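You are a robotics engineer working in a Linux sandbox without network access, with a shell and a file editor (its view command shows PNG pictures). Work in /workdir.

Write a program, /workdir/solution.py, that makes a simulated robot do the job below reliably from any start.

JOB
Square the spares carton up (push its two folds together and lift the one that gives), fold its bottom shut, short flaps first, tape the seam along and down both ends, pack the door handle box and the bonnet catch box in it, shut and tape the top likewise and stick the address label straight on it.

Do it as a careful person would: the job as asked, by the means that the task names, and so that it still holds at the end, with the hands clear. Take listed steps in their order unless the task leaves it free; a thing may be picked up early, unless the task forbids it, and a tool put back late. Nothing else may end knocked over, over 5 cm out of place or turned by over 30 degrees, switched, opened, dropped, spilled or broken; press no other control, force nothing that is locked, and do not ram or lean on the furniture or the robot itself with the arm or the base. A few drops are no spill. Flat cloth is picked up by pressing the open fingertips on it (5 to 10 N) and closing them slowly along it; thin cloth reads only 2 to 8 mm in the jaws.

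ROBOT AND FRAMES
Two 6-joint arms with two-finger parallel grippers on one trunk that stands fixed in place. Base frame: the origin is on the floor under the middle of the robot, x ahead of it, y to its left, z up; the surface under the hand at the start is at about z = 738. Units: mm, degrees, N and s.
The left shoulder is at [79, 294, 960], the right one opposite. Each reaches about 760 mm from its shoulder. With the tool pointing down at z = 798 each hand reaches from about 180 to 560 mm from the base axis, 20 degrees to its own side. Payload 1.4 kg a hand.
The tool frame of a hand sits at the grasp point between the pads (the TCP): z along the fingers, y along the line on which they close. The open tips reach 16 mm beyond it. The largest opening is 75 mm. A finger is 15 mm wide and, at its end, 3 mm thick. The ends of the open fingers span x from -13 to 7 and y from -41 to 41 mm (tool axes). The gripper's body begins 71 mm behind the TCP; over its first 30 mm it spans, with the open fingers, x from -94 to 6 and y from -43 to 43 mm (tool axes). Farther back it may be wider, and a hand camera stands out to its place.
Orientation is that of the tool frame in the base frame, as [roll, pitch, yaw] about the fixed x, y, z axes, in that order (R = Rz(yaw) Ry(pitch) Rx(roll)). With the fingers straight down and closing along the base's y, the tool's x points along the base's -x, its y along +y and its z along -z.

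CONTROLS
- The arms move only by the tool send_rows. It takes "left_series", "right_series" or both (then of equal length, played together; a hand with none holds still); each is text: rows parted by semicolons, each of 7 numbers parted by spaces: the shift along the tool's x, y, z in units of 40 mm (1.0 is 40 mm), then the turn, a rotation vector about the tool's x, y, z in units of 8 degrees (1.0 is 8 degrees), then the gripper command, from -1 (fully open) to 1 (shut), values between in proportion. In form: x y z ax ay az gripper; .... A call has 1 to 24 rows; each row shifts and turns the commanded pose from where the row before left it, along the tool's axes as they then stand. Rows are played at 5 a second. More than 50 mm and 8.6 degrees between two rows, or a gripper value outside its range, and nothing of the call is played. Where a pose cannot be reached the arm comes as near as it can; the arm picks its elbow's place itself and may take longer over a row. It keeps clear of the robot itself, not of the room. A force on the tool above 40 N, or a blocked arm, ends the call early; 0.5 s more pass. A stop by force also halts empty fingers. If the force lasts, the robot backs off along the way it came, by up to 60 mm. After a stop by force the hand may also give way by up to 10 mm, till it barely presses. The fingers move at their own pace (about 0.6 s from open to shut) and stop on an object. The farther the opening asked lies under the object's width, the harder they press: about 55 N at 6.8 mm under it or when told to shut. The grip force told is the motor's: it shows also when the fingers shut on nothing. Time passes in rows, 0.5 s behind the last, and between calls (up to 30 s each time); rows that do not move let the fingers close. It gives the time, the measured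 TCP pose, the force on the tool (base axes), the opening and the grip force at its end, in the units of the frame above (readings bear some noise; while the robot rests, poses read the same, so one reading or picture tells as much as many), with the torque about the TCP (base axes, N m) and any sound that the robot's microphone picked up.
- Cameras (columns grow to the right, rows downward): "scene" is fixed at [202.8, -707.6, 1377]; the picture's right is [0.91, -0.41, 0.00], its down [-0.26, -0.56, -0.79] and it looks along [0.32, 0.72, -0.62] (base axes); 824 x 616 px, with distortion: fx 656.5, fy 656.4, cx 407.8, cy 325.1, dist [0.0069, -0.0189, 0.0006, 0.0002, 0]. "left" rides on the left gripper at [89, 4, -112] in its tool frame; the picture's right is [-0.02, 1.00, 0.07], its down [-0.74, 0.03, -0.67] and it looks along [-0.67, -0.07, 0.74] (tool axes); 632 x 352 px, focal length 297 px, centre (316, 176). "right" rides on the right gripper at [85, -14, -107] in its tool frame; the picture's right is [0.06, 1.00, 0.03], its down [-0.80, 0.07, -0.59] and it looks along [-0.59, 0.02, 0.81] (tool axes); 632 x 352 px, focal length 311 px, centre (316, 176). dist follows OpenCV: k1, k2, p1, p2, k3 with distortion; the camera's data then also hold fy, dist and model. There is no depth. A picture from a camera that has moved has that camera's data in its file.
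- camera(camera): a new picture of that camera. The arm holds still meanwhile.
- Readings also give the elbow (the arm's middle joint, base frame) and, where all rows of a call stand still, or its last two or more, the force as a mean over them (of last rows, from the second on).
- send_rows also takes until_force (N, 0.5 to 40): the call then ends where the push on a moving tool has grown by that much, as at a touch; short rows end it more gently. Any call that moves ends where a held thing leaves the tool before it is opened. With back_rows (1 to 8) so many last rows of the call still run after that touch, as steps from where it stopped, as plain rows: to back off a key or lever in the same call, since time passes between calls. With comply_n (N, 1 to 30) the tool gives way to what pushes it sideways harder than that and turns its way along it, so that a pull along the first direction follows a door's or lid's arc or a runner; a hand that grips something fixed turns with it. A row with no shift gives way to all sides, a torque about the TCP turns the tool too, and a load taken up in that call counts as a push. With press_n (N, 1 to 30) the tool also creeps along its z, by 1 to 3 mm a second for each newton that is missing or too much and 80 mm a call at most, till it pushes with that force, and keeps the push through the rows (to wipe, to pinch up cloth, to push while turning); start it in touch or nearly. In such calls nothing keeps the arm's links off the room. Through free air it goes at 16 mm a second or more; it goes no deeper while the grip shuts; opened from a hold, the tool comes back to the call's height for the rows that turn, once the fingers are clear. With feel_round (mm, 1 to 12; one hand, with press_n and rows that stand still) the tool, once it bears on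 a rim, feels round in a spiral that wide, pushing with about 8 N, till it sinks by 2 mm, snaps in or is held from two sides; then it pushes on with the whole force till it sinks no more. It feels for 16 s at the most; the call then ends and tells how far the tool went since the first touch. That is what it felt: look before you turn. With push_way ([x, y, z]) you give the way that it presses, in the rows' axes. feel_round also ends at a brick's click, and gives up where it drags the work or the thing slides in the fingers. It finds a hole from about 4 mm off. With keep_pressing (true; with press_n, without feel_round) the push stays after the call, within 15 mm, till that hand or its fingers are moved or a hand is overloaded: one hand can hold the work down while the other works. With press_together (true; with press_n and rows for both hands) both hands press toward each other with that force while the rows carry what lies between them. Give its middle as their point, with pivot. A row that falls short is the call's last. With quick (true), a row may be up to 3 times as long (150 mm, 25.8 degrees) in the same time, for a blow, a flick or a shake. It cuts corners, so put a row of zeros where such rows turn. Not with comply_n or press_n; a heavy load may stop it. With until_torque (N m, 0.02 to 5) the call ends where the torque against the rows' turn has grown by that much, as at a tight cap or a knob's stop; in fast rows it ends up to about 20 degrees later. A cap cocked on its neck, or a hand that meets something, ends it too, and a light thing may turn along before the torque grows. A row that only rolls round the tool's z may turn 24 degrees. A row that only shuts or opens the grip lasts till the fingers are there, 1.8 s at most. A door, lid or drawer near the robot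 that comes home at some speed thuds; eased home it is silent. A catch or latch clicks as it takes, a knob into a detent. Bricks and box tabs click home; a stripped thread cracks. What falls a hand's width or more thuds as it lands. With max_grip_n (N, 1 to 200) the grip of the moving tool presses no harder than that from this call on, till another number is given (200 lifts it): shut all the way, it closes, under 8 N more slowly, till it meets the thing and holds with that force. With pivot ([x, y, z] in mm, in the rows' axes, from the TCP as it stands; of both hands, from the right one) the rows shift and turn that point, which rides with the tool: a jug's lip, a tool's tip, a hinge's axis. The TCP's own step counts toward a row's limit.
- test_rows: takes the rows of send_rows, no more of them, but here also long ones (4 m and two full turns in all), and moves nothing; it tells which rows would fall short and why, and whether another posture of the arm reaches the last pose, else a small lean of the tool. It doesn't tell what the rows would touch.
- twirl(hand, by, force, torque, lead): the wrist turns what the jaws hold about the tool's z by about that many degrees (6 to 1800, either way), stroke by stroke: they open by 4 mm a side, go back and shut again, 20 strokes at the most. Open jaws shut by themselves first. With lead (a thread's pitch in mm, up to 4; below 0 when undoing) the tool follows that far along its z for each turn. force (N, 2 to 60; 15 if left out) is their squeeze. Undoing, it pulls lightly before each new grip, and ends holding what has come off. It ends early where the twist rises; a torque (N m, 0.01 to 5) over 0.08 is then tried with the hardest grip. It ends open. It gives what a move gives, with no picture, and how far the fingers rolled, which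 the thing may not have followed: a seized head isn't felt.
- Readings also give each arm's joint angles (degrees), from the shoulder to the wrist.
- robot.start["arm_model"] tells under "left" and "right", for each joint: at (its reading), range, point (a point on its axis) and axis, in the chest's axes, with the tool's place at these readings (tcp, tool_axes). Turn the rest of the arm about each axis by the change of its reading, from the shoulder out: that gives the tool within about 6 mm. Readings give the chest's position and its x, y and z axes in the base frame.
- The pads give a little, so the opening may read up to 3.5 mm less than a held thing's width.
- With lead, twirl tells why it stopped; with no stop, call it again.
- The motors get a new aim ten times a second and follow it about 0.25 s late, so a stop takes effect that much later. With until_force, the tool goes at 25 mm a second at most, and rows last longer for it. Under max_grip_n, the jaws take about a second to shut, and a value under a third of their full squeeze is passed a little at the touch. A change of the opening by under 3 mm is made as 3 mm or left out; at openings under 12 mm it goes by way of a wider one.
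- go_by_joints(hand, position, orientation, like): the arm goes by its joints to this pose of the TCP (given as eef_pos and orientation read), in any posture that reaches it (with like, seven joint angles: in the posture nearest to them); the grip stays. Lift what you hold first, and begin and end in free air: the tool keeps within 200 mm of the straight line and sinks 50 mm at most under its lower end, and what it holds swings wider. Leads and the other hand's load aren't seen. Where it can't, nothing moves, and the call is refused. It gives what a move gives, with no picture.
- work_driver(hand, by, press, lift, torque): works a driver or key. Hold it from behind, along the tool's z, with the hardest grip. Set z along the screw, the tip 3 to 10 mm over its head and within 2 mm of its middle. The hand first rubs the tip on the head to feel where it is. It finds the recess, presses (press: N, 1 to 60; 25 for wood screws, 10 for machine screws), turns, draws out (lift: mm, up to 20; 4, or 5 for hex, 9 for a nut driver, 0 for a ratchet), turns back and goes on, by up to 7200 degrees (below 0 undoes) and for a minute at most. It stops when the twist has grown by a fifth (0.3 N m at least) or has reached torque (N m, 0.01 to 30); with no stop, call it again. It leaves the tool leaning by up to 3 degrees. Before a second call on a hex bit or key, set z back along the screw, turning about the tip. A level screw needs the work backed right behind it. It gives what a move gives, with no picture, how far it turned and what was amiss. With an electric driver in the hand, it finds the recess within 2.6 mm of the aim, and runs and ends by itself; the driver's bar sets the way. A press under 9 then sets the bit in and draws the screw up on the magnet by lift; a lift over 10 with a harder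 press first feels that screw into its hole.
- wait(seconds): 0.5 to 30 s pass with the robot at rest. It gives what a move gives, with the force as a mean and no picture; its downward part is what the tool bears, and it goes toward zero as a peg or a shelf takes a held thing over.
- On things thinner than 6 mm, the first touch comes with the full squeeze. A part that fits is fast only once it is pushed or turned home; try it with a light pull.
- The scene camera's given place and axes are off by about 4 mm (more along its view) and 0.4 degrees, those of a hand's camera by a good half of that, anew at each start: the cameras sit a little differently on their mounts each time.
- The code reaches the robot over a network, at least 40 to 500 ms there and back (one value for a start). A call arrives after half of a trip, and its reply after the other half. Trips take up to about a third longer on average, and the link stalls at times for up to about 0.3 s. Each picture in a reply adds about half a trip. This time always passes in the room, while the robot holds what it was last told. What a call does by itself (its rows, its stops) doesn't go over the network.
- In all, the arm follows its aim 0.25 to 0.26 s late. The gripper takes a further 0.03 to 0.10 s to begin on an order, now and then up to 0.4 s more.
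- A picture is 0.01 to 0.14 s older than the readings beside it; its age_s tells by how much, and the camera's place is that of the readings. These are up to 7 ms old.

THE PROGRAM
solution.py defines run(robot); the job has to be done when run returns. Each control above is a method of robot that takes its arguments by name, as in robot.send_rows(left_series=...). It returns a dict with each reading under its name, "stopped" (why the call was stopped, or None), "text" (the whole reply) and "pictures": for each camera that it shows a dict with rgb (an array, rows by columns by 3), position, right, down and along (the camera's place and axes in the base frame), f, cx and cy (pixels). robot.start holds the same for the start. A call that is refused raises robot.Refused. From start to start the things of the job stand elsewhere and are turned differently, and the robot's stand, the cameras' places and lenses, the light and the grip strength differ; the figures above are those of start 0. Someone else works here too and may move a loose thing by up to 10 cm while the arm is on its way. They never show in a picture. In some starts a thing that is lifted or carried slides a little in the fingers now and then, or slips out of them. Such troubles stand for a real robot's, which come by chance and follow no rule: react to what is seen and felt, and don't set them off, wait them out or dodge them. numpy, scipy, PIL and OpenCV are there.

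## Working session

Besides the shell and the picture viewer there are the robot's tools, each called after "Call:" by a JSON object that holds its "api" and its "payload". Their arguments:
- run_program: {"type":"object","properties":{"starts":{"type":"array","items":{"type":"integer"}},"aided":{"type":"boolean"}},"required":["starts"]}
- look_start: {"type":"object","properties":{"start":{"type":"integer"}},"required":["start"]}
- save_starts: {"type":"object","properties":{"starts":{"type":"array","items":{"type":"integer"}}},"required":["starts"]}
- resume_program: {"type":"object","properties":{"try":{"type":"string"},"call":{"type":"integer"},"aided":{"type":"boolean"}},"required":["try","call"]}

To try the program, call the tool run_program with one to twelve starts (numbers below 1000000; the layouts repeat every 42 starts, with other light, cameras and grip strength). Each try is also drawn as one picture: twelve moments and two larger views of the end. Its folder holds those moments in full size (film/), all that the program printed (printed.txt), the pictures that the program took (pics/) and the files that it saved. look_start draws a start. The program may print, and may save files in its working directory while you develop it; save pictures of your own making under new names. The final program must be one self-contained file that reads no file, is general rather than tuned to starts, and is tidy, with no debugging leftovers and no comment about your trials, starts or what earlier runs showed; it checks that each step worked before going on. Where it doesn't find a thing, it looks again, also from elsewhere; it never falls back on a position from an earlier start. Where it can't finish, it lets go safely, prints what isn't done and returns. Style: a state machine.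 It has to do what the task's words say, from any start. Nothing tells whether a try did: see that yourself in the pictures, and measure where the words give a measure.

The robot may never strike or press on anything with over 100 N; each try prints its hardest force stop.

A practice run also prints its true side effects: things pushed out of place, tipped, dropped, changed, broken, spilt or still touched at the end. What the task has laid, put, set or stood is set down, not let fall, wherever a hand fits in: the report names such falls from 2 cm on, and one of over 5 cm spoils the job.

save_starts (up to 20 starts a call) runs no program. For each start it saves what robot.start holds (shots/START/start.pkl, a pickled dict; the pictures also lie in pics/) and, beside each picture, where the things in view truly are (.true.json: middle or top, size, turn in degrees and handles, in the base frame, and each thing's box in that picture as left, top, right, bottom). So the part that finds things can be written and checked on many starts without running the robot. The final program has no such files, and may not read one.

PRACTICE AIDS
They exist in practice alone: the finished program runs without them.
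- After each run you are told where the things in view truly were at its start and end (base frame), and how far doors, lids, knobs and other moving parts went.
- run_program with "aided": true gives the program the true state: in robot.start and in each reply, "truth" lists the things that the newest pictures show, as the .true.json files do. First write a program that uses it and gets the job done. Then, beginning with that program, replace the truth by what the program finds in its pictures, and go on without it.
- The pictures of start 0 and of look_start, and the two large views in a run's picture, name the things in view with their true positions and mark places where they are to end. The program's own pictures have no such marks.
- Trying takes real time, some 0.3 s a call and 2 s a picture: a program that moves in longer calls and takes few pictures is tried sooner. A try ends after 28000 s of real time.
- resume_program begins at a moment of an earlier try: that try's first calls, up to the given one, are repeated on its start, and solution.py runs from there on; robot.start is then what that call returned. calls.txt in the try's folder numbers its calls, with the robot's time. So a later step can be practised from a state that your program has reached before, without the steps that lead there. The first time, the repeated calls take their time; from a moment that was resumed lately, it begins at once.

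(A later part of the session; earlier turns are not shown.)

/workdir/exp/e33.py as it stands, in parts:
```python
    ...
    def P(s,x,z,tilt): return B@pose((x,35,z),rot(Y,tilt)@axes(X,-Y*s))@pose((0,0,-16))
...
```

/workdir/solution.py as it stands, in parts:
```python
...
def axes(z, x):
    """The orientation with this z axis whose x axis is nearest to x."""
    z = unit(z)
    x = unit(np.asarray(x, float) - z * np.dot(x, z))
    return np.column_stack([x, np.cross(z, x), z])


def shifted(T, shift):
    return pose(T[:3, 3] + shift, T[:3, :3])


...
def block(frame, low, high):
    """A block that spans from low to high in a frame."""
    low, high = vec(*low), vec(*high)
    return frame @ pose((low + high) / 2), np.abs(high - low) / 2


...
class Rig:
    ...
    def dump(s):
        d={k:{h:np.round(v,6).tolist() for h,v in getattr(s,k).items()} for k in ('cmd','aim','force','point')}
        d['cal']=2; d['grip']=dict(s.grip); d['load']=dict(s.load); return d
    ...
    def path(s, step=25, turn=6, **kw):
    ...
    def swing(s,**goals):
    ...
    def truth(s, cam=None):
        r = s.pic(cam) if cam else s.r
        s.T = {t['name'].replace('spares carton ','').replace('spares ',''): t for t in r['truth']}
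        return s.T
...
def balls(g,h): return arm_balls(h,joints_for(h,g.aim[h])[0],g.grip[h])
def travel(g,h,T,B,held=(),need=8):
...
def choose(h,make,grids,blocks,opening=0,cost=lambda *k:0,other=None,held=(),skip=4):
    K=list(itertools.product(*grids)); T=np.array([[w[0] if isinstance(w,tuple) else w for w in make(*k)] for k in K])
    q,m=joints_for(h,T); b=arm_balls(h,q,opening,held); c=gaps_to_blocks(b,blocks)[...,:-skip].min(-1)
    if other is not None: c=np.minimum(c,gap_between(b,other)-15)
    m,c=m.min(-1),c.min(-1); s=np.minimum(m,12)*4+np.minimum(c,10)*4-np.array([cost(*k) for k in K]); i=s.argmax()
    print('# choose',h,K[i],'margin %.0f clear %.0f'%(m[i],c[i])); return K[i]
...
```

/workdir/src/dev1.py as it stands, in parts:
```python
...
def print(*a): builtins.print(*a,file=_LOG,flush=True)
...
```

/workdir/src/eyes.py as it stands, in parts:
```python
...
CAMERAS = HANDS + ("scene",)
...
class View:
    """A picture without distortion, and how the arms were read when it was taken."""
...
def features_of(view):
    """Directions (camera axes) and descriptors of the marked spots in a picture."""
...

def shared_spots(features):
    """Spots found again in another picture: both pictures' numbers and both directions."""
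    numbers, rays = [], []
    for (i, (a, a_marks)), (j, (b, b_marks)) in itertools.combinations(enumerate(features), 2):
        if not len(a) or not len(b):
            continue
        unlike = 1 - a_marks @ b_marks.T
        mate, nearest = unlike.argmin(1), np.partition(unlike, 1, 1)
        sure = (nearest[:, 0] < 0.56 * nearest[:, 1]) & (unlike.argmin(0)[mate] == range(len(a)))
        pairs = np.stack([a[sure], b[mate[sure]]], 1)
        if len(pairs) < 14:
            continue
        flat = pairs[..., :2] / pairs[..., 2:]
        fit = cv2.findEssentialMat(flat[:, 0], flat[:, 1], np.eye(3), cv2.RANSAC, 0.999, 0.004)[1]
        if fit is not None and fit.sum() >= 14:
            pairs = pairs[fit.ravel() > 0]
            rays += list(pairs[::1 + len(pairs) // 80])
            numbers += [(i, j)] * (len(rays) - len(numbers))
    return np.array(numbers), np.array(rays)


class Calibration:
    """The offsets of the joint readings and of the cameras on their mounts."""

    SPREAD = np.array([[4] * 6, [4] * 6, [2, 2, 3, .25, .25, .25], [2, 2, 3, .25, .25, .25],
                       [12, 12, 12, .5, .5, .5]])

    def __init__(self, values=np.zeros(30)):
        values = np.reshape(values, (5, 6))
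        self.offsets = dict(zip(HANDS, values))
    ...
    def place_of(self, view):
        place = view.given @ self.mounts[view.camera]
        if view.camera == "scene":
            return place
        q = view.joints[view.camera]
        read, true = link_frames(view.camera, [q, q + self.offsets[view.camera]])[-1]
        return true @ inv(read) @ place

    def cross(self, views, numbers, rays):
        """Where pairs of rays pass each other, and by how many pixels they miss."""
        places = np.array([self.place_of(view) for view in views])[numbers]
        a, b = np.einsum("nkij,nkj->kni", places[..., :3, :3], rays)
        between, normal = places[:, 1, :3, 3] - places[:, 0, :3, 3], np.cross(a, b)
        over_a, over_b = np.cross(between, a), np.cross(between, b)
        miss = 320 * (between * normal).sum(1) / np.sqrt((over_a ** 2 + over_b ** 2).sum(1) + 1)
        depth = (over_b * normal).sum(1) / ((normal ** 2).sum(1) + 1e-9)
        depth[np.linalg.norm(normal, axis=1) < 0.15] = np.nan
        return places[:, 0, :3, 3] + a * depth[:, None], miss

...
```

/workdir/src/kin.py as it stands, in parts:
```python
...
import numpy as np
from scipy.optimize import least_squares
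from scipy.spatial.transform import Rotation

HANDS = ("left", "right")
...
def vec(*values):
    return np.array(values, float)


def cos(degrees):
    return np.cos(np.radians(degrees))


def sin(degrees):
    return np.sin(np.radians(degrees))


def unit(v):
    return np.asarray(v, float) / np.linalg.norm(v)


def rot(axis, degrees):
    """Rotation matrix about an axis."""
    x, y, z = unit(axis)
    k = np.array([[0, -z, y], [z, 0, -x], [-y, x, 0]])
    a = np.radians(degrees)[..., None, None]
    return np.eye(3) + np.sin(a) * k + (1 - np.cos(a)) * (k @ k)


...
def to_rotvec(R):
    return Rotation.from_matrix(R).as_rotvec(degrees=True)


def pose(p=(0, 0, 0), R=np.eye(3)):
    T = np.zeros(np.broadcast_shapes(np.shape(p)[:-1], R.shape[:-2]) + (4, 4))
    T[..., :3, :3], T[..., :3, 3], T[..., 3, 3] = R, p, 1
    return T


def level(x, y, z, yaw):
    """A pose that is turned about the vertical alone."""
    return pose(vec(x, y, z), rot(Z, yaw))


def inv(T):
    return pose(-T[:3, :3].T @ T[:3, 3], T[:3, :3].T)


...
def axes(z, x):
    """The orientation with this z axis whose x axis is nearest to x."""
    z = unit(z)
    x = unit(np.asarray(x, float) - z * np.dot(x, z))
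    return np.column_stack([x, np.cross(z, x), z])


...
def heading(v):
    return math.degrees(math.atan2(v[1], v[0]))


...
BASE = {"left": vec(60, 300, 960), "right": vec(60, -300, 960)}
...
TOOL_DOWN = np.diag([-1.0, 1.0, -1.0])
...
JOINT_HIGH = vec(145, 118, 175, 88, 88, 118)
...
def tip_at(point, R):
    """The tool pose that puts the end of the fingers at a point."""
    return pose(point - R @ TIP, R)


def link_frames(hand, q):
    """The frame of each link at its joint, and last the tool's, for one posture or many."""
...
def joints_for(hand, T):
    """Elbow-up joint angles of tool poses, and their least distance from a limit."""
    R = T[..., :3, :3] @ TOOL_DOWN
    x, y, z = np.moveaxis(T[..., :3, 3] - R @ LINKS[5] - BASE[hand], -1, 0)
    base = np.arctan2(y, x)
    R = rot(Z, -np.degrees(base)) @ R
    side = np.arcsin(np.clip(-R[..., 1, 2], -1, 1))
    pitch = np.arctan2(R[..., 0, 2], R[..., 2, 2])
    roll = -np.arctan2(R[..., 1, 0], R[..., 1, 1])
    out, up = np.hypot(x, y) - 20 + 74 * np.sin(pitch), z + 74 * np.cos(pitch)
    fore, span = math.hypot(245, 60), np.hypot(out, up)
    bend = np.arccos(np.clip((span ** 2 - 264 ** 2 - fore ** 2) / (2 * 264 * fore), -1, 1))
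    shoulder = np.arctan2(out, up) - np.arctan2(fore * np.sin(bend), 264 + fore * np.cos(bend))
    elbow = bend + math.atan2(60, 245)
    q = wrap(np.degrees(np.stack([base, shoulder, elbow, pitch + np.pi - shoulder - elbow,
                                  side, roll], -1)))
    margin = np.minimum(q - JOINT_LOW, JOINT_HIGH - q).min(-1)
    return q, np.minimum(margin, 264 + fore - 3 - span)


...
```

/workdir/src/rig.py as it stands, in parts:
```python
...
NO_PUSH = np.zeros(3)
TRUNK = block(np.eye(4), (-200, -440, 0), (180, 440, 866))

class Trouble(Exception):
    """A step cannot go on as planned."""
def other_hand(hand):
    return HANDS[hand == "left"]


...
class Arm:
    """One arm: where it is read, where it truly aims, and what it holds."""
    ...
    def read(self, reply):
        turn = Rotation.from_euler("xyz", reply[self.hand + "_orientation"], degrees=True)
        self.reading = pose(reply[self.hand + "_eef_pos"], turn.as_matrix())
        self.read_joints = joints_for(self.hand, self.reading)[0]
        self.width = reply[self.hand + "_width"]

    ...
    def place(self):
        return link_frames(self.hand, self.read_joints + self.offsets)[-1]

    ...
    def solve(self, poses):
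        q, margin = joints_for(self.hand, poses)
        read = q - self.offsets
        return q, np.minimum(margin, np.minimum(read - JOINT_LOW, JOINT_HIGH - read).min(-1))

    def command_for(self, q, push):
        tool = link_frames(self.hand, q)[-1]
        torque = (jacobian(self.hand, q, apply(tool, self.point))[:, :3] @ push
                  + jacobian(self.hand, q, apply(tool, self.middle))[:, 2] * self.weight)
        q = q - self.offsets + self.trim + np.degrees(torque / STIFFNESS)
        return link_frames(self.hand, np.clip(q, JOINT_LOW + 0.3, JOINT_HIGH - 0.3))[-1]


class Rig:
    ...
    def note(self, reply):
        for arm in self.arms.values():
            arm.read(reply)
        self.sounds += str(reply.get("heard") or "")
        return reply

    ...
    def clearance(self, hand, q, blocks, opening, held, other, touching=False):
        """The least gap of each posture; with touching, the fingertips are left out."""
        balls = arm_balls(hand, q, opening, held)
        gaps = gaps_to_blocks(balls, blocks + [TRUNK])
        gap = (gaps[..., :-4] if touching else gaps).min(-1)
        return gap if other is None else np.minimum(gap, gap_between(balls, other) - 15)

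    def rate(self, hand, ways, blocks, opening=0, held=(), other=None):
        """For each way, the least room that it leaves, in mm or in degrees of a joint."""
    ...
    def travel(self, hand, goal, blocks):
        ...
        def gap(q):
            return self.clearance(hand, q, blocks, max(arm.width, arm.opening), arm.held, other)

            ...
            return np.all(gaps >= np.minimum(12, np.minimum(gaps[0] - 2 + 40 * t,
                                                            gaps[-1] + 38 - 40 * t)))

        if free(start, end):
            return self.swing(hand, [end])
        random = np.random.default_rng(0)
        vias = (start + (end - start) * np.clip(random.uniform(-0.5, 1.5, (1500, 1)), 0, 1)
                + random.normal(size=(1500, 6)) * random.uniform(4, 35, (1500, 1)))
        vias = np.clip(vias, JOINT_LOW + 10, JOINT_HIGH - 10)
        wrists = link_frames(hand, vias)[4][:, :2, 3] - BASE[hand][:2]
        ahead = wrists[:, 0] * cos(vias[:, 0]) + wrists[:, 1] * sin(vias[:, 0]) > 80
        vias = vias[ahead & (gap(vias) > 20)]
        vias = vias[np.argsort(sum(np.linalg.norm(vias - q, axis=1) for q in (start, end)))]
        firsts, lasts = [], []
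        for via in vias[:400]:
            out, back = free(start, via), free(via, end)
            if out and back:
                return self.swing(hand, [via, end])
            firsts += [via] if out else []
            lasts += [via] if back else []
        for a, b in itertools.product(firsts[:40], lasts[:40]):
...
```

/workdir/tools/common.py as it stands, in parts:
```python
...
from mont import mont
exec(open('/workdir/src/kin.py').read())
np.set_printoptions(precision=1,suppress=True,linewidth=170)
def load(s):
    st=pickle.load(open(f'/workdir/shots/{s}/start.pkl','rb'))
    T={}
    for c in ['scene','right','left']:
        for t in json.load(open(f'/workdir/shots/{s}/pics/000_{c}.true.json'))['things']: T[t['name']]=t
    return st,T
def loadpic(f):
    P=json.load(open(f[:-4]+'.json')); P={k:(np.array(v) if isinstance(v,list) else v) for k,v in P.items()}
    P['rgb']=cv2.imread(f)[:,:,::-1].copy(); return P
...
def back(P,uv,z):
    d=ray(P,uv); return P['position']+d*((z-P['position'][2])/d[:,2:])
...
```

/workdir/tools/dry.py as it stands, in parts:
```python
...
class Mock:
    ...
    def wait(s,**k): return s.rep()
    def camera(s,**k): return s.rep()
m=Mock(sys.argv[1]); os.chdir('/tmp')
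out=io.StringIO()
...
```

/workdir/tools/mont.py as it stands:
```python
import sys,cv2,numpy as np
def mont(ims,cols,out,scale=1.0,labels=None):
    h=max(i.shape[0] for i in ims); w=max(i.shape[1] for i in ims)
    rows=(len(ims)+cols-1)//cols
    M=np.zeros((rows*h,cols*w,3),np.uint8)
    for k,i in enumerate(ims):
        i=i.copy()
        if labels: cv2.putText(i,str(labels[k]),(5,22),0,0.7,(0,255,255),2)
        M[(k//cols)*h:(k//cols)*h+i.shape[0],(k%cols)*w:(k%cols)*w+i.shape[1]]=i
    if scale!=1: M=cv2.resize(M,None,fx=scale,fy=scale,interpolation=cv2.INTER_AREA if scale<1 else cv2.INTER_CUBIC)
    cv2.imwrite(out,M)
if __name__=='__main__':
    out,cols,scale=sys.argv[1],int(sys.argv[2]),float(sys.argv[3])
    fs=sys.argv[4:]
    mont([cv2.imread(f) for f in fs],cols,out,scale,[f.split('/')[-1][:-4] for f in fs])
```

```bash
cd /workdir && cp src/eyes.py /tmp/eyes_pair.py && python3 - <<'E'
s=open('src/eyes.py').read()
a=s.index('def shared_spots'); b=s.index('class Calibration')
s=s[:a]+'''def shared_spots(features):
    """Every sighting of a spot that several pictures show: spot, picture and direction."""
    firsts = np.cumsum([0] + [len(rays) for rays, _ in features])
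    links = [np.zeros((0, 2), int)]
    for (i, (a, a_marks)), (j, (b, b_marks)) in itertools.combinations(enumerate(features), 2):
        if not len(a) or not len(b):
            continue
        unlike = 1 - a_marks @ b_marks.T
        mate, nearest = unlike.argmin(1), np.partition(unlike, 1, 1)
        sure = np.flatnonzero((nearest[:, 0] < 0.56 * nearest[:, 1])
                              & (unlike.argmin(0)[mate] == range(len(a))))
        if len(sure) < 14:
            continue
        fit = cv2.findEssentialMat(*[r[:, :2] / r[:, 2:] for r in (a[sure], b[mate[sure]])],
                                   np.eye(3), cv2.RANSAC, 0.999, 0.004)[1]
        if fit is not None and np.count_nonzero(fit) >= 14:
            links.append(np.c_[firsts[i] + sure, firsts[j] + mate[sure]][fit.ravel() > 0])
    links = np.vstack(links)
    graph = coo_matrix((np.ones(len(links)), links.T), (firsts[-1], firsts[-1]))
    spot = connected_components(graph, directed=False)[1]
    often = np.bincount(spot)[spot] >= 3
    return (np.unique(spot[often], return_inverse=True)[1],
            np.repeat(range(len(features)), np.diff(firsts))[often],
            np.vstack([rays for rays, _ in features])[often])


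'''+s[b:]
a=s.index('    def cross(')
s=s[:a]+'''    def cross(self, views, sightings, weights):
        """Where the rays to each spot cross, and by how many pixels each ray misses it."""
        spot, number, rays = sightings
        places = np.array([self.place_of(view) for view in views])[number]
        eyes, rays = places[:, :3, 3], np.einsum("nij,nj->ni", places[:, :3, :3], rays)
        across = np.eye(3) - rays[:, :, None] * rays[:, None]
        total = coo_matrix((weights, (spot, range(len(spot)))))
        spots = np.linalg.solve((total @ across.reshape(-1, 9)).reshape(-1, 3, 3) + 1e-12 * np.eye(3),
                                (total @ np.einsum("nij,nj->ni", across, eyes))[..., None])[..., 0]
        sight = spots[spot] - eyes
        return spots, 320 * (sight / np.linalg.norm(sight, axis=1, keepdims=True) - rays)

    @classmethod
    def fitted(cls, views, features):
        """The calibration under which all pictures agree, the spots' places, and how many
        spots of each picture bear it out."""
        sightings = spot, number, _ = shared_spots(features)
        if len(spot) < 200:
            raise Trouble("the pictures have too little in common")
        values, spread, weights = np.zeros(30), cls.SPREAD.ravel(), np.ones(len(spot))
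        share = np.minimum(1, 120 / np.bincount(number)[number])
        for scale in (60, 40, 25, 15, 10, 7, 5, 3.5, 2.5, 2, 1.5, 1.2, 1.2, 1.2):
            for _ in range(2):
                miss = cls(values).cross(views, sightings, weights)[1]
                weights = share / (1 + (miss ** 2).sum(1) / scale ** 2) ** 2 + 1e-6
            spots, miss = cls(values).cross(views, sightings, weights)
            slopes = np.array([(cls(values + d).cross(views, sightings, weights)[1] - miss).ravel()
                               for d in np.eye(30) * 0.01]) / 0.01
            weighted = slopes * np.repeat(weights - 1e-6, 3) / (2 * scale) ** 2
            values = values - np.linalg.solve(weighted @ slopes.T + np.diag(spread ** -2.0),
                                              weighted @ miss.ravel() + values / spread ** 2)
        true = np.linalg.norm(miss, axis=1) < 1.2
        return (cls(values), spots[np.bincount(spot, true) >= 3],
                np.bincount(number, true, len(views)))
'''
open('src/eyes.py','w').write(s)
s=open('src/kin.py').read()
s=s.replace('from scipy.optimize import least_squares\n','from scipy.sparse import coo_matrix\nfrom scipy.sparse.csgraph import connected_components\n')
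open('src/kin.py','w').write(s)
E
cat > /tmp/c.py <<'E'
exec(open('tools/common.py').read())
exec(open('src/rig.py').read()); P=dict(globals()); exec(open('/tmp/eyes_pair.py').read(),P); exec(open('src/eyes.py').read())
import time
np.set_printoptions(precision=2)
W={h:joints_for(h,np.array([tip_at(vec(385,-65,850)+rot(Z,a)@vec(100,0,0),rot(Z,a)@rot(Y,30)@rot(Z,heading(vec(385,-65,0)-BASE[h])-a)@TOOL_DOWN) for a in A]))[0] for h,A in (('left',(46,136)),('right',(-44,-134)))}
for s in (13,55,97,0,9,20):
    d=sorted(glob.glob('runs/03[34]_start%d/'%s))[-1]
    fs=sorted(glob.glob(d+'pics/*.png'))[3:]; L=pickle.load(open(d+'log.pkl','rb')); A=list(zip(fs,L))
    V=[View(h,loadpic(f),{k:Arm(k,r) for k in HANDS}) for f,(h,r,_) in A]
    V.append(View('scene',loadpic(d+'pics/000_scene.png'),{k:Arm(k,load(s%42)[0]) for k in HANDS}))
    t=time.time(); F=[features_of(v) for v in V]; c,sp,n=Calibration.fitted(V,F)
    print(s,'%.0fs'%(time.time()-t),len(sp),(n>30).sum(),n[-1],*c.offsets.values()); print('    ',*[np.r_[m[:3,3],to_rotvec(m[:3,:3])].round(1) for m in c.mounts.values()],(c.place_of(V[-1])@inv(V[-1].given)@vec(400,-100,750,1)-vec(400,-100,750,1)).round(1))
    if len(V)<40: continue
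    S=shared_spots(F); w=np.ones(len(S[0])); X0,m=c.cross(V,S,w); ok=(np.bincount(S[0],np.linalg.norm(m,axis=1)>1.5)==0)&(np.bincount(S[0])>5)&(X0[:,0]<800)&(X0[:,2]>700)
    for k in (0,1):
        for C in (Calibration,P['Calibration']):
            e=C.fitted(V[k::2],F[k::2])[0]; X1=Calibration.cross(e,V,S,w)[0]
            R=Rotation.align_vectors(X0[ok]-X0[ok].mean(0),X1[ok]-X1[ok].mean(0))[0].as_matrix(); T=pose(X0[ok].mean(0)-R@X1[ok].mean(0),R)
            print('       ',*[np.linalg.norm((T@link_frames(h,W[h]+e.offsets[h])[-1]-link_frames(h,W[h]+c.offsets[h])[-1])[:,:3,3],axis=1) for h in HANDS],end='')
        print()
E
python3 /tmp/c.py
```

```text
13 38s 1262 64 236.0 [ 0.69  0.68  0.53  2.08  1.03 -4.45] [ 1.61  0.38  0.71 -0.7  -1.88 -2.72]
     [ 2.8  0.4 -4.4 -0.2  0.1 -0.1] [ 1.6  2.  -6.2  0.  -0.1 -0.1] [-2.6  4.1  0.2 -0.2 -0.4 -0.2] [-10.2   1.5  -5.4   0. ]
        [0.94 1.16] [0.28 0.09]        [0.72 1.6 ] [1.11 0.51]
        [1.21 0.86] [0.45 1.25]        [1.4  1.13] [1.59 0.67]
55 22s 984 61 118.0 [ 0.67  0.75  0.37  2.26  1.06 -4.63] [ 1.73  0.2   0.71 -0.56 -1.89 -2.35]
     [-0.9  1.1  0.  -0.2  0.   0. ] [ 1.9  1.5 -0.8 -0.1 -0.1 -0.2] [ 2.9  3.4 -5.7 -0.1  0.  -0.5] [-6.9  3.5  2.1  0. ]
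        [0.62 0.43] [1.84 1.89]        [0.67 0.83] [1.44 1.83]
        [0.83 0.58] [1.1  0.36]        [2.34 1.31] [1.86 0.57]
97 23s 1128 65 127.0 [ 0.63  0.64  0.58  2.06  0.99 -4.7 ] [ 1.63  0.26  0.81 -0.7  -1.83 -2.78]
     [ 2.5 -1.3 -5.9  0.1  0.1 -0.1] [ 3.2  1.4 -2.3 -0.   0.2  0. ] [-3.3  0.4 -5.9  0.  -0.  -0.8] [0.7 4.2 6.1 0. ]
        [1.46 1.39] [1.15 0.28]        [1.05 0.68] [0.96 0.27]
        [0.36 0.66] [1.32 1.1 ]        [1.47 1.09] [1.73 1.24]
0 6s 765 24 315.0 [ 2.71  0.93  0.45  5.89 -0.15 -0.16] [ 2.21  0.3   1.03 -2.59 -0.17  1.85]
     [ 1.6  1.3 -1.5 -0.2  0.2  0.1] [ 0.6  2.8 -0.4 -0.1 -0.  -0. ] [-3.  -2.7 10.3 -0.1 -0.7 -0.8] [-8.1 11.3 -6.   0. ]
9 6s 598 30 212.0 [ 0.13  1.04  0.25 -1.6   0.11 -1.74] [-0.28 -0.13  1.36 -2.38 -0.    1.56]
     [-1.  -0.1 -7.5 -0.3 -0.  -0. ] [-0.1  1.   0.3 -0.1 -0.   0. ] [ 2.7  3.4 10.5 -0.1 -0.   0.1] [  2.3   1.5 -11.    0. ]
20 7s 847 31 323.0 [-0.01  1.1  -0.08 -0.45  0.5   4.5 ] [-0.78  0.44  0.41 -1.51  2.76 -0.73]
     [-1.2  0.9 -0.5  0.1 -0.   0.1] [ 2.   2.5  0.4 -0.  -0.  -0.1] [ 2.7 -2.7  9.1 -0.  -0.1  0.4] [ 3.9  6.9 -5.   0. ]
```

```bash
cd /workdir && cat >> src/eyes.py <<'E'


class Eyes:
    """Takes pictures and places them in the room."""

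    def __init__(self, rig):
        self.rig, self.calibration = rig, Calibration()
        self.mounts = {}
        for hand, arm in rig.arms.items():
            self.mounts[hand] = inv(arm.reading) @ View(
                hand, rig.robot.start["pictures"][hand], rig.arms).given

    def look(self, *cameras):
        self.rig.wait(0.5)
        views = []
        for camera in cameras:
            reply = self.rig.note(self.rig.robot.camera(camera=camera))
            views.append(View(camera, reply["pictures"][camera], self.rig.arms))
            views[-1].place = self.calibration.place_of(views[-1])
        return views

    def viewpoint(self, hand, target, side, rise, distance, roll):
        """The tool pose whose camera sees a target; side is counted from the arm's base."""
        along = -rot(Z, heading(BASE[hand] - target) + side) @ vec(cos(rise), 0, sin(rise))
        turn = axes(along, np.cross(along, Z)) @ rot(Z, roll) @ rot(X, -8)
        return pose(target - along * distance, turn) @ inv(self.mounts[hand])
E
cat > src/job.py <<'E'


# ---------------------------------------------------------------- the job

HOME = {"left": vec(-50, -5, 95, 80, 0, 0), "right": vec(36, -18, 108, 80, 0, 0)}
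FOLDED = vec(0, -64, 135, 85, 0, 0)
UNSEEN_ROOM = [block(np.eye(4), (0, -1500, 0), (1500, 1500, 855)),
               block(level(158, 321, 0, -38), (0, 0, 0), (1500, 900, 2500)),
               block(np.eye(4), (520, -1500, 0), (1500, 1500, 1040)),
               block(np.eye(4), (290, -1500, 0), (1500, -400, 1040))]


def spread_out(postures, count):
    """Picks postures that differ most, in the order of a short round trip."""
    scaled = postures / postures.std(0)
    distance = np.linalg.norm(scaled[:, None] - scaled, axis=-1)
    picked = [0]
    while len(picked) < count:
        picked.append(distance[picked].min(0).argmax())
    trip = [picked.pop()]
    while picked:
        trip.append(min(picked, key=lambda i: np.linalg.norm(postures[i] - postures[trip[-1]])))
        picked.remove(trip[-1])
    return postures[trip]


class Job:
    def __init__(self, robot):
        self.rig = Rig(robot)
        self.eyes = Eyes(self.rig)

    def come_home(self):
        for hand, arm in self.rig.arms.items():
            outside = hand == "left" and arm.joints[0] > 0
            drawn_in = FOLDED if outside else HOME[hand]
            self.rig.swing(hand, [np.r_[yaw, drawn_in[1:]] for yaw in (arm.joints[0], HOME[hand][0])]
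                           + [HOME[hand]])

    def calibrate(self):
        rig, eyes, random = self.rig, self.eyes, np.random.default_rng(0)
        views = eyes.look(*CAMERAS)
        features = [features_of(view) for view in views]
        for hand in HANDS[::-1]:
            marked = []
            for view, (rays, _) in zip(views, features):
                rays = rays @ view.place[:3, :3].T
                marked += list(view.place[:3, 3] + rays * (820 - view.place[2, 3]) / rays[:, 2:])
            middle = np.median([p for p in marked if 250 < p[0] < 950 and -750 < p[1] < 300], 0)
            middle = 0.7 * middle + 0.3 * vec(400, -80, 740)
            poses = np.array([eyes.viewpoint(hand, middle + random.uniform(-80, 80, 3) * (1, 1, 0.5),
                                             *random.uniform((-70, 18, 330, -85), (70, 65, 750, 85)))
                              for _ in range(4000)])
            room = rig.rate(hand, poses[:, None], UNSEEN_ROOM, 75, other=rig.arms[other_hand(hand)].balls())
            print(hand, middle, (room > 12).sum())
            for q in spread_out(joints_for(hand, poses[room > 12])[0], 18):
                rig.travel(hand, link_frames(hand, q)[-1], UNSEEN_ROOM)
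                views += eyes.look(hand)
                features.append(features_of(views[-1]))
            for target in {"left": [(330, 170), (560, 100), (420, -130)], "right": [(300, 250), (560, 100), (420, -130), (450, -560), (190, -520)]}[hand]:
                def way(*option):
                    return [eyes.viewpoint(hand, vec(*target, 760), *option)]
                option = rig.choose(hand, way, [range(-60, 61, 15), range(25, 86, 10), range(350, 651, 50), (-60, -30, 0, 30, 60)], UNSEEN_ROOM,
                                    lambda s, r, d, o: abs(s) / 10 + abs(r - 60) / 3 + abs(d - 400) / 20 + abs(o) / 10, opening=75, other=rig.arms[other_hand(hand)].balls())
                print(hand, target, option)
                rig.travel(hand, way(*option)[0], UNSEEN_ROOM)
                views += eyes.look(hand)
                features.append(features_of(views[-1]))
            rig.travel(hand, link_frames(hand, HOME[hand])[-1], UNSEEN_ROOM)

    def run(self):
        self.come_home()
        self.calibrate()


def run(robot):
    Job(robot).run()
E
cat > src/hooks.py <<'E'


# ======== dev hooks
import pickle, builtins, base64, zlib, time as _time, traceback as _tb
np.set_printoptions(precision=1, suppress=True, linewidth=170)
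_LOG=open('out.txt','w'); _CALLS=[]; _VIEWS=[]; _SNAPS=[]
def print(*a): builtins.print(*a,file=_LOG,flush=True)
def _freeze(o):
    if isinstance(o,_Rec): return {'__c':'robot'}
    if isinstance(o,dict): return {k:_freeze(v) for k,v in o.items()}
    if type(o) in (list,tuple): return type(o)(_freeze(v) for v in o)
    if type(o).__name__ in globals() and hasattr(o,'__dict__') and not callable(o):
        return {'__c':type(o).__name__,'__id':id(o),**{k:_freeze(v) for k,v in vars(o).items() if not (isinstance(o,View) and k not in('camera','lens','given','place','joints','widths','number'))}}
    return o
def _thaw(o,robot,seen):
    if isinstance(o,dict) and '__c' in o:
        if o['__c']=='robot': return robot
        if o['__id'] not in seen:
            seen[o['__id']]=x=object.__new__(globals()[o['__c']]); vars(x).update({k:_thaw(v,robot,seen) for k,v in o.items() if k[:2]!='__'})
        return seen[o['__id']]
    if isinstance(o,dict): return {k:_thaw(v,robot,seen) for k,v in o.items()}
    if type(o) in (list,tuple): return type(o)(_thaw(v,robot,seen) for v in o)
    return o
class _Rec:
    def __init__(s,robot): s.robot=robot; s.start=s.last=robot.start; s.Refused=robot.Refused; s.pics=0; s.truth={}
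    def __getattr__(s,name):
        def call(**kw):
            r=getattr(s.robot,name)(**kw); s.pics+=name=='camera'
            if 'clock' in r: s.last=r
            s.truth.update({t['name']:dict(t,clock=s.last['clock']) for t in r.get('truth') or []})
            _CALLS.append((name,kw,{k:v for k,v in r.items() if k!='pictures'}))
            if name=='send_rows':
                for l in r['text'].split('\n'):
                    if l and not l.startswith(('left_','right_','chest','clock','left j','right j','stops so','hardest','stopped')): print('  !',r['clock'],l[:170])
            return r
        return call
_vinit=View.__init__
def _vi(self,camera,picture,arms):
    _vinit(self,camera,picture,arms); self.number=_R.pics; _VIEWS.append(_freeze(self))
View.__init__=_vi
def run(robot):
    global _R,_J
    _R=_Rec(robot); _J=None
    try:
        if _RESUME:
            _J=_thaw(pickle.loads(zlib.decompress(base64.b64decode(_RESUME))),_R,{})
        else: _J=Job(_R)
        _main(_J)
    except Exception: print(_tb.format_exc()[-900:])
    finally: pickle.dump(dict(calls=_CALLS,views=_VIEWS,snaps=_SNAPS,end=_freeze(_J)),open('log.pkl','wb'))
def _main(job): job.run()
E
cat > mk.py <<'E'
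"""python3 mk.py [final] [x=EXP] [r=RUNDIR:SNAP]  builds solution.py"""
import sys,pickle,base64,zlib,glob,os
A=dict((a+'=').split('=')[:2] for a in sys.argv[1:])
src=''.join(open('src/%s.py'%n).read() for n in ('kin','rig','eyes','things','job') if os.path.exists('src/%s.py'%n))
if 'final' not in A:
    res=None
    if 'r' in A:
        d,k=A['r'].split(':'); d=glob.glob('runs/'+d)[0]; L=pickle.load(open(d+'/log.pkl','rb'))
        name,clock,snap=L['snaps'][int(k)]
        C=[l.split() for l in open(d+'/calls.txt') if 'camera' not in l]; n=min(C,key=lambda l:abs(float(l[1])-clock))
        print('resume',d[5:],name,clock,'call',n); res=base64.b64encode(zlib.compress(pickle.dumps(snap)))
    src+=open('src/hooks.py').read()+'_RESUME=%r\n'%res+(open('src/hooks2.py').read() if os.path.exists('src/hooks2.py') else '')+(open('exp/%s.py'%A['x']).read() if 'x' in A else '')
open('solution.py','w').write(src); compile(src,'solution.py','exec')
E
sed -i 's/    def camera(s,\*\*k): return s.rep()/    def camera(s,**k): return s.rep()\n    def test_rows(s,**k): return s.rep()/' tools/dry.py
cat > exp/x1.py <<'E'
def _main(job):
    job.run()
    arm=job.rig.arms['right']
    for p,yaw,s in (((68,-498),-16,180),((68,-498),-16,0),((104,-495),-6,180),((130,-450),0,180),((60,-460),0,180),((169,-546),48,180)):
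        T=level(*p,769,yaw)@pose(R=rot(Y,-34)@TOOL_DOWN@rot(Z,s)); rows=[]; c=arm.command
        for A in (link_frames('right',vec(-50,-10,100,80,0,0))[-1],shifted(T,Z*180),shifted(T,Z*100),shifted(T,Z*50),T):
            D=inv(c)@A; c=A; rows.append(' '.join('%.4f'%x for x in [*D[:3,3]/40,*to_rotvec(D[:3,:3])/8,0]))
        try: print(p,yaw,s,*joints_for('right',T),job.rig.robot.test_rows(right_series=';'.join(rows))['text'][:300])
        except Exception as e: print(e)
E
python3 mk.py x=x1; for s in 24 10; do time python3 tools/dry.py $s; cut -c1-150 /tmp/out.txt | grep -v "^left_\|^left j"; done; python3 -c "
import pickle
L=pickle.load(open('runs/034_start0/log.pkl','rb')); print(L[0][1].keys())"; grep camera runs/045_start13/calls.txt | head -3
```

```text
dry ok 67 calls

right [440.  -85.3 796. ] 92
right (300, 250) (-45, 55, 400, 0)
right (560, 100) (15, 55, 550, -60)
Traceback (most recent call last):
  File "/workdir/solution.py", line 745, in run
    _main(_J)
    ~~~~~^^^^
  File "/workdir/solution.py", line 751, in _main
    job.run()
    ~~~~~~~^^
  File "/workdir/solution.py", line 693, in run
    self.calibrate()
    ~~~~~~~~~~~~~~^^
  File "/workdir/solution.py", line 686, in calibrate
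    rig.travel(hand, way(*option)[0], UNSEEN_ROOM)
    ~~~~~~~~~~^^^^^^^^^^^^^^^^^^^^^^^^^^^^^^^^^^^^
  File "/workdir/solution.py", line 446, in travel
    raise Trouble(f"the {hand} hand finds no free way")
<run_path>.Trouble: the right hand finds no free way

dry ok 61 calls

right [434.7 -68.8 796. ] 87
right (300, 250) (-30, 55, 400, 30)
Traceback (most recent call last):
  File "/workdir/solution.py", line 745, in run
    _main(_J)
    ~~~~~^^^^
  File "/workdir/solution.py", line 751, in _main
    job.run()
    ~~~~~~~^^
  File "/workdir/solution.py", line 693, in run
    self.calibrate()
    ~~~~~~~~~~~~~~^^
  File "/workdir/solution.py", line 686, in calibrate
    rig.travel(hand, way(*option)[0], UNSEEN_ROOM)
    ~~~~~~~~~~^^^^^^^^^^^^^^^^^^^^^^^^^^^^^^^^^^^^
  File "/workdir/solution.py", line 446, in travel
    raise Trouble(f"the {hand} hand finds no free way")
<run_path>.Trouble: the right hand finds no free way

dict_keys(['stopped', 'text', 'clock', 'left_eef_pos', 'left_orientation', 'left_force', 'left_moment', 'left_width', 'left_grasp_force', 'left_joint angles', 'left_elbow', 'right_eef_pos', 'right_orientation', 'right_force', 'right_moment', 'right_width', 'right_grasp_force', 'right_joint angles', 'right_elbow', "left joints allow a turn about the tool's z of", 'chest position', 'chest axes'])
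11 26.2 s camera
16 38.1 s camera
32 63.6 s camera
real	0m10.474s
user	0m10.511s
sys	0m0.420s

real	0m6.155s
user	0m6.412s
sys	0m0.248s
```

```bash
cd /workdir && python3 - <<'E'
s=open('src/kin.py').read()
s=s.replace("    return q, np.minimum(margin, 264 + fore - 3 - span)","    return q, np.min([margin, 264 + fore - 3 - span, (np.hypot(x, y) - 70) / 2], 0)")
open('src/kin.py','w').write(s)
s=open('src/rig.py').read()
a=s.index("        wrists = link_frames"); b=s.index("        vias = vias[np.argsort")
s=s[:a]+"        vias = vias[arm.takes(vias, link_frames(hand, vias)[-1]) & (gap(vias) > 20)]\n"+s[b:]
s=s.replace("JOINT_LOW + 10, JOINT_HIGH - 10)","JOINT_LOW + 14, JOINT_HIGH - 14)")
s=s.replace('''    def command_for(''','''    def takes(self, postures, poses):
        """Whether the arm takes just these postures for their poses, with room to spare."""
        q, margin = self.solve(poses)
        return (np.abs(q - postures).max(-1) < 1) & (margin > 6)

    def command_for(''')
open('src/rig.py','w').write(s)
s=open('src/eyes.py').read()
a=s.index("    def viewpoint(")
s=s[:a]+'''    def viewpoints(self, hand, target, blocks):
        """Free postures in which a hand's camera faces a target, and the camera's places."""
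        arm, other = self.rig.arms[hand], self.rig.arms[other_hand(hand)]
        q = self.random.uniform((-130, -55, 35, -82, -82, -110), (110, 80, 168, 82, 82, 110),
                                (150000, 6))
        tools = link_frames(hand, q)[-1]
        cameras = tools @ self.mounts[hand] @ pose(R=rot(X, 6))
        sight = target - cameras[:, :3, 3]
        facing = (sight * cameras[:, :3, 2]).sum(1) > cos(10) * np.linalg.norm(sight, axis=1)
        q, tools, cameras = q[facing], tools[facing], cameras[facing]
        free = arm.takes(q, tools) & (self.rig.clearance(hand, q, blocks, arm.width, arm.held,
                                                         other.balls()) > 15)
        if not free.any():
            raise Trouble(f"the {hand} camera cannot be turned there")
        return q[free], cameras[free, :3, 3]

    def look_at(self, hand, target, place, blocks):
        """A picture of a target from about a place."""
        q, places = self.viewpoints(hand, target, blocks)
        effort = np.linalg.norm(q - self.rig.arms[hand].joints, axis=1)
        best = np.argmin(np.linalg.norm(places - place, axis=1) + 0.3 * effort)
        self.rig.travel(hand, link_frames(hand, q[best])[-1], blocks)
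        return self.look(hand)
'''
s=s.replace("        self.mounts = {}\n","        self.mounts, self.random = {}, np.random.default_rng(0)\n")
open('src/eyes.py','w').write(s)
s=open('src/job.py').read()
a=s.index("            poses = np.array([eyes"); b=s.index("            rig.travel(hand, link_frames(hand, HOME")
s=s[:a]+'''            postures, places = eyes.viewpoints(hand, middle, UNSEEN_ROOM)
            distance = np.linalg.norm(places - middle, axis=1)
            good = (distance > 300) & (distance < 720) & (places[:, 2] > 980) & (places[:, 2] < 1280)
            print(hand, middle, len(postures), good.sum())
            for q in spread_out(postures[good], 18):
                rig.travel(hand, link_frames(hand, q)[-1], UNSEEN_ROOM)
                views += eyes.look(hand)
                features.append(features_of(views[-1]))
            for target in {"left": [(330, 170), (560, 100), (420, -130)], "right": [(300, 250), (560, 100), (420, -130), (450, -560), (190, -520)]}[hand]:
                target = vec(*target, 760)
                views += eyes.look_at(hand, target, target + Z * 370 + 150 * unit(BASE[hand] - target), UNSEEN_ROOM)
                print(hand, target, rig.arms[hand].joints, (rig.arms[hand].aim @ eyes.mounts[hand])[:3, 3])
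                features.append(features_of(views[-1]))
'''+s[b:]
open('src/job.py','w').write(s)
E
python3 mk.py x=x1; for s in 24 10; do time python3 tools/dry.py $s; cut -c1-150 /tmp/out.txt | grep -v "^left_\|^left j\|^righ._\|^(" ; done
```

```text
dry ok 67 calls

right [440.  -85.3 796. ] 152 133
right [300. 250. 760.] [103.   45.7  58.1  81.3 -65.6 -55.3] [  66.6  113.5 1150.2]
Traceback (most recent call last):
  File "/workdir/solution.py", line 761, in run
    _main(_J)
    ~~~~~^^^^
  File "/workdir/solution.py", line 767, in _main
    job.run()
    ~~~~~~~^^
  File "/workdir/solution.py", line 709, in run
    self.calibrate()
    ~~~~~~~~~~~~~~^^
  File "/workdir/solution.py", line 702, in calibrate
    views += eyes.look_at(hand, target, target + Z * 370 + 150 * unit(BASE[hand] - target), UNSEEN_ROOM)
             ~~~~~~~~~~~~^^^^^^^^^^^^^^^^^^^^^^^^^^^^^^^^^^^^^^^^^^^^^^^^^^^^^^^^^^^^^^^^^^^^^^^^^^^^^^^
  File "/workdir/solution.py", line 641, in look_at
    self.rig.travel(hand, link_frames(hand, q[best])[-1], blocks)
    ~~~~~~~~~~~~~~~^^^^^^^^^^^^^^^^^^^^^^^^^^^^^^^^^^^^^^^^^^^^^^
  File "/workdir/solution.py", line 449, in travel
    raise Trouble(f"the {hand} hand finds no free way")
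<run_path>.Trouble: the right hand finds no free way

dry ok 60 calls

right [434.7 -68.8 796. ] 160 139
Traceback (most recent call last):
  File "/workdir/solution.py", line 761, in run
    _main(_J)
    ~~~~~^^^^
  File "/workdir/solution.py", line 767, in _main
    job.run()
    ~~~~~~~^^
  File "/workdir/solution.py", line 709, in run
    self.calibrate()
    ~~~~~~~~~~~~~~^^
  File "/workdir/solution.py", line 702, in calibrate
    views += eyes.look_at(hand, target, target + Z * 370 + 150 * unit(BASE[hand] - target), UNSEEN_ROOM)
             ~~~~~~~~~~~~^^^^^^^^^^^^^^^^^^^^^^^^^^^^^^^^^^^^^^^^^^^^^^^^^^^^^^^^^^^^^^^^^^^^^^^^^^^^^^^
  File "/workdir/solution.py", line 641, in look_at
    self.rig.travel(hand, link_frames(hand, q[best])[-1], blocks)
    ~~~~~~~~~~~~~~~^^^^^^^^^^^^^^^^^^^^^^^^^^^^^^^^^^^^^^^^^^^^^^
  File "/workdir/solution.py", line 449, in travel
    raise Trouble(f"the {hand} hand finds no free way")
<run_path>.Trouble: the right hand finds no free way

real	0m8.538s
user	0m8.614s
sys	0m0.436s

real	0m5.872s
user	0m5.914s
sys	0m0.473s
```

```bash
cd /workdir && python3 - <<'E'
exec(open('tools/common.py').read())
P=load(13)[0]['pictures']['scene']; print(back(P,[(130,358),(281,500),(428,553),(168,228)],895))
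s=open('src/eyes.py').read()
a=s.index("    def viewpoints(")
s=s[:a]+'''    def viewpoints(self, hand, targets, places, blocks):
        """Postures that face a hand's camera from places to targets, and which are free."""
        arm, other = self.rig.arms[hand], self.rig.arms[other_hand(hand)]
        sights = targets - places
        rolls = rot(Z, self.random.uniform(-120, 120, len(places)))
        turns = axes(sights, np.cross(sights, Z)) @ rolls @ rot(X, -6)
        q, margin = arm.solve(pose(places, turns) @ inv(self.mounts[hand]))
        free = (margin > 8) & (-np.sign(BASE[hand][1]) * q[:, 0] < 72)
        free[free] = self.rig.clearance(hand, q[free], blocks, arm.width, arm.held,
                                        other.balls()) > 15
        if not free.any():
            raise Trouble(f"the {hand} camera cannot be turned there")
        return q[free], places[free]

    def look_at(self, hand, target, place, blocks):
        """A picture of a target from about a place."""
        scatter = self.random.normal(size=(4000, 3)) * self.random.uniform(10, 180, (4000, 1))
        q, places = self.viewpoints(hand, target, place + scatter, blocks)
        effort = np.linalg.norm(q - self.rig.arms[hand].joints, axis=1)
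        best = np.argmin(np.linalg.norm(places - place, axis=1) + 0.3 * effort)
        self.rig.travel(hand, link_frames(hand, q[best])[-1], blocks)
        return self.look(hand)
'''
open('src/eyes.py','w').write(s)
s=open('src/kin.py').read()
s=s.replace("    return np.asarray(v, float) / np.linalg.norm(v)","    return np.asarray(v, float) / np.linalg.norm(v, axis=-1, keepdims=True)")
s=s.replace('''    z = unit(z)
    x = unit(np.asarray(x, float) - z * np.dot(x, z))
    return np.column_stack([x, np.cross(z, x), z])''','''    z, y = unit(z), unit(np.cross(z, x))
    return np.stack([np.cross(y, z), y, z], -1)''')
open('src/kin.py','w').write(s)
s=open('src/rig.py').read()
s=s.replace("TRUNK = block(np.eye(4), (-200, -440, 0), (180, 440, 866))","TRUNK = [block(np.eye(4), (-200, -440, 0), (180, 440, 866)),\n         block(np.eye(4), (-60, -50, 0), (40, 50, 2000))]").replace("blocks + [TRUNK]","blocks + TRUNK")
open('src/rig.py','w').write(s)
s=open('src/job.py').read()
a=s.index("            postures, places = eyes"); b=s.index("                rig.travel(hand, link_frames(hand, q)")
s=s[:a]+'''            places = random.uniform((50, -500, 980), (500, 300, 1280), (5000, 3))
            places = places[np.abs(np.linalg.norm(places - middle, axis=1) - 510) < 210]
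            targets = middle + random.uniform(-70, 70, places.shape)
            postures = eyes.viewpoints(hand, targets, places, UNSEEN_ROOM)[0]
            print(hand, middle, len(postures))
            for q in spread_out(postures, 18):
'''+s[b:]
open('src/job.py','w').write(s)
E
python3 mk.py x=x1; for s in 24 10; do time python3 tools/dry.py $s; cut -c1-150 /tmp/out.txt | grep -v "^left_\|^left j\|^righ._\|^(" ; done
```

```text
[[ -40.4  -48.8  895. ]
 [  55.6 -333.5  895. ]
 [ 152.6 -450.4  895. ]
 [  64.7  252.6  895. ]]
dry ok 150 calls

right [440.  -85.3 796. ] 174
right [300. 250. 760.] [ 37.4  -2.8 117.4  32.2  50.4 108.3] [ 213.1  -27.5 1175.4]
right [560. 100. 760.] [ 25.9  24.8  69.   59.6  31.9 107.1] [ 386.     8.1 1200.4]
right [ 420. -130.  760.] [ -5.3 -13.6 113.8  65.6  40.  102.6] [ 304.9 -189.4 1197.2]
right [ 450. -560.  760.] [-56.1   6.   90.5  70.1  36.5 100.3] [ 349.5 -488.7 1210.2]
right [ 190. -520.  760.] [-109.9  -38.9  136.5   78.1   40.    94.4] [ 150.  -443.7 1153.1]
left [ 421.4 -108.2  796. ] 82
left [330. 170. 760.] [-67.4 -10.8 114.5  76.   37.4  58.2] [ 233.3  197.3 1165.4]
left [560. 100. 760.] [-53.2  16.9  98.3  44.1  48.7  83.7] [ 364.9  101.2 1142. ]
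left [ 420. -130.  760.] [-69.1  -3.5 114.   29.3  30.9 108. ] [ 298.2   40.1 1173.1]
dry ok 150 calls

right [434.7 -68.8 796. ] 193
right [300. 250. 760.] [32.7 20.7 94.8 51.7 61.2 71.9] [ 267.3  -42.2 1147.5]
right [560. 100. 760.] [ 24.4  21.7  70.1  55.5  36.1 109.9] [ 387.9   -7.6 1237.3]
right [ 420. -130.  760.] [-1.8  3.4 97.  76.9 39.8 70.7] [ 303.9 -182.7 1194. ]
right [ 450. -560.  760.] [-57.8  -1.1 102.   58.2  41.5  99. ] [ 325.  -474.9 1211. ]
right [ 190. -520.  760.] [-106.3  -40.9  134.6   75.4   41.9   93.7] [ 157.5 -434.  1173.3]
left [ 440.5 -110.7  796. ] 72
left [330. 170. 760.] [-71.6 -24.4 119.9  78.3  41.3  75. ] [ 228.5  211.3 1202.7]
left [560. 100. 760.] [-55.4  11.8  97.2  50.5  51.8  91.8] [ 353.3   91.9 1193.7]
left [ 420. -130.  760.] [-35.4  27.8  62.4  76.4 -30.6 -87.6] [ 296.   -39.  1196.1]
real	0m4.765s
user	0m5.168s
sys	0m0.319s

real	0m3.713s
user	0m4.275s
sys	0m0.347s
```

```bash
cd /workdir && sed -i 's/(5000, 3))/(15000, 3))/' src/job.py && sed -i 's/(-60, -50, 0), (40, 50, 2000)/(-100, -50, 0), (10, 50, 2000)/' src/rig.py && python3 mk.py x=x1; for s in 1 6 12 22 25 33 36 3 39 16; do python3 tools/dry.py $s | head -1; grep -c Trouble /tmp/out.txt; done | tr '\n' ' '
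```

```text
dry ok 151 calls 0 dry ok 149 calls 0 dry ok 148 calls 0 dry ok 149 calls 0 dry ok 149 calls 0 dry ok 150 calls 0 dry ok 149 calls 0 dry ok 150 calls 0 dry ok 148 calls 0 dry ok 150 calls 0 
```

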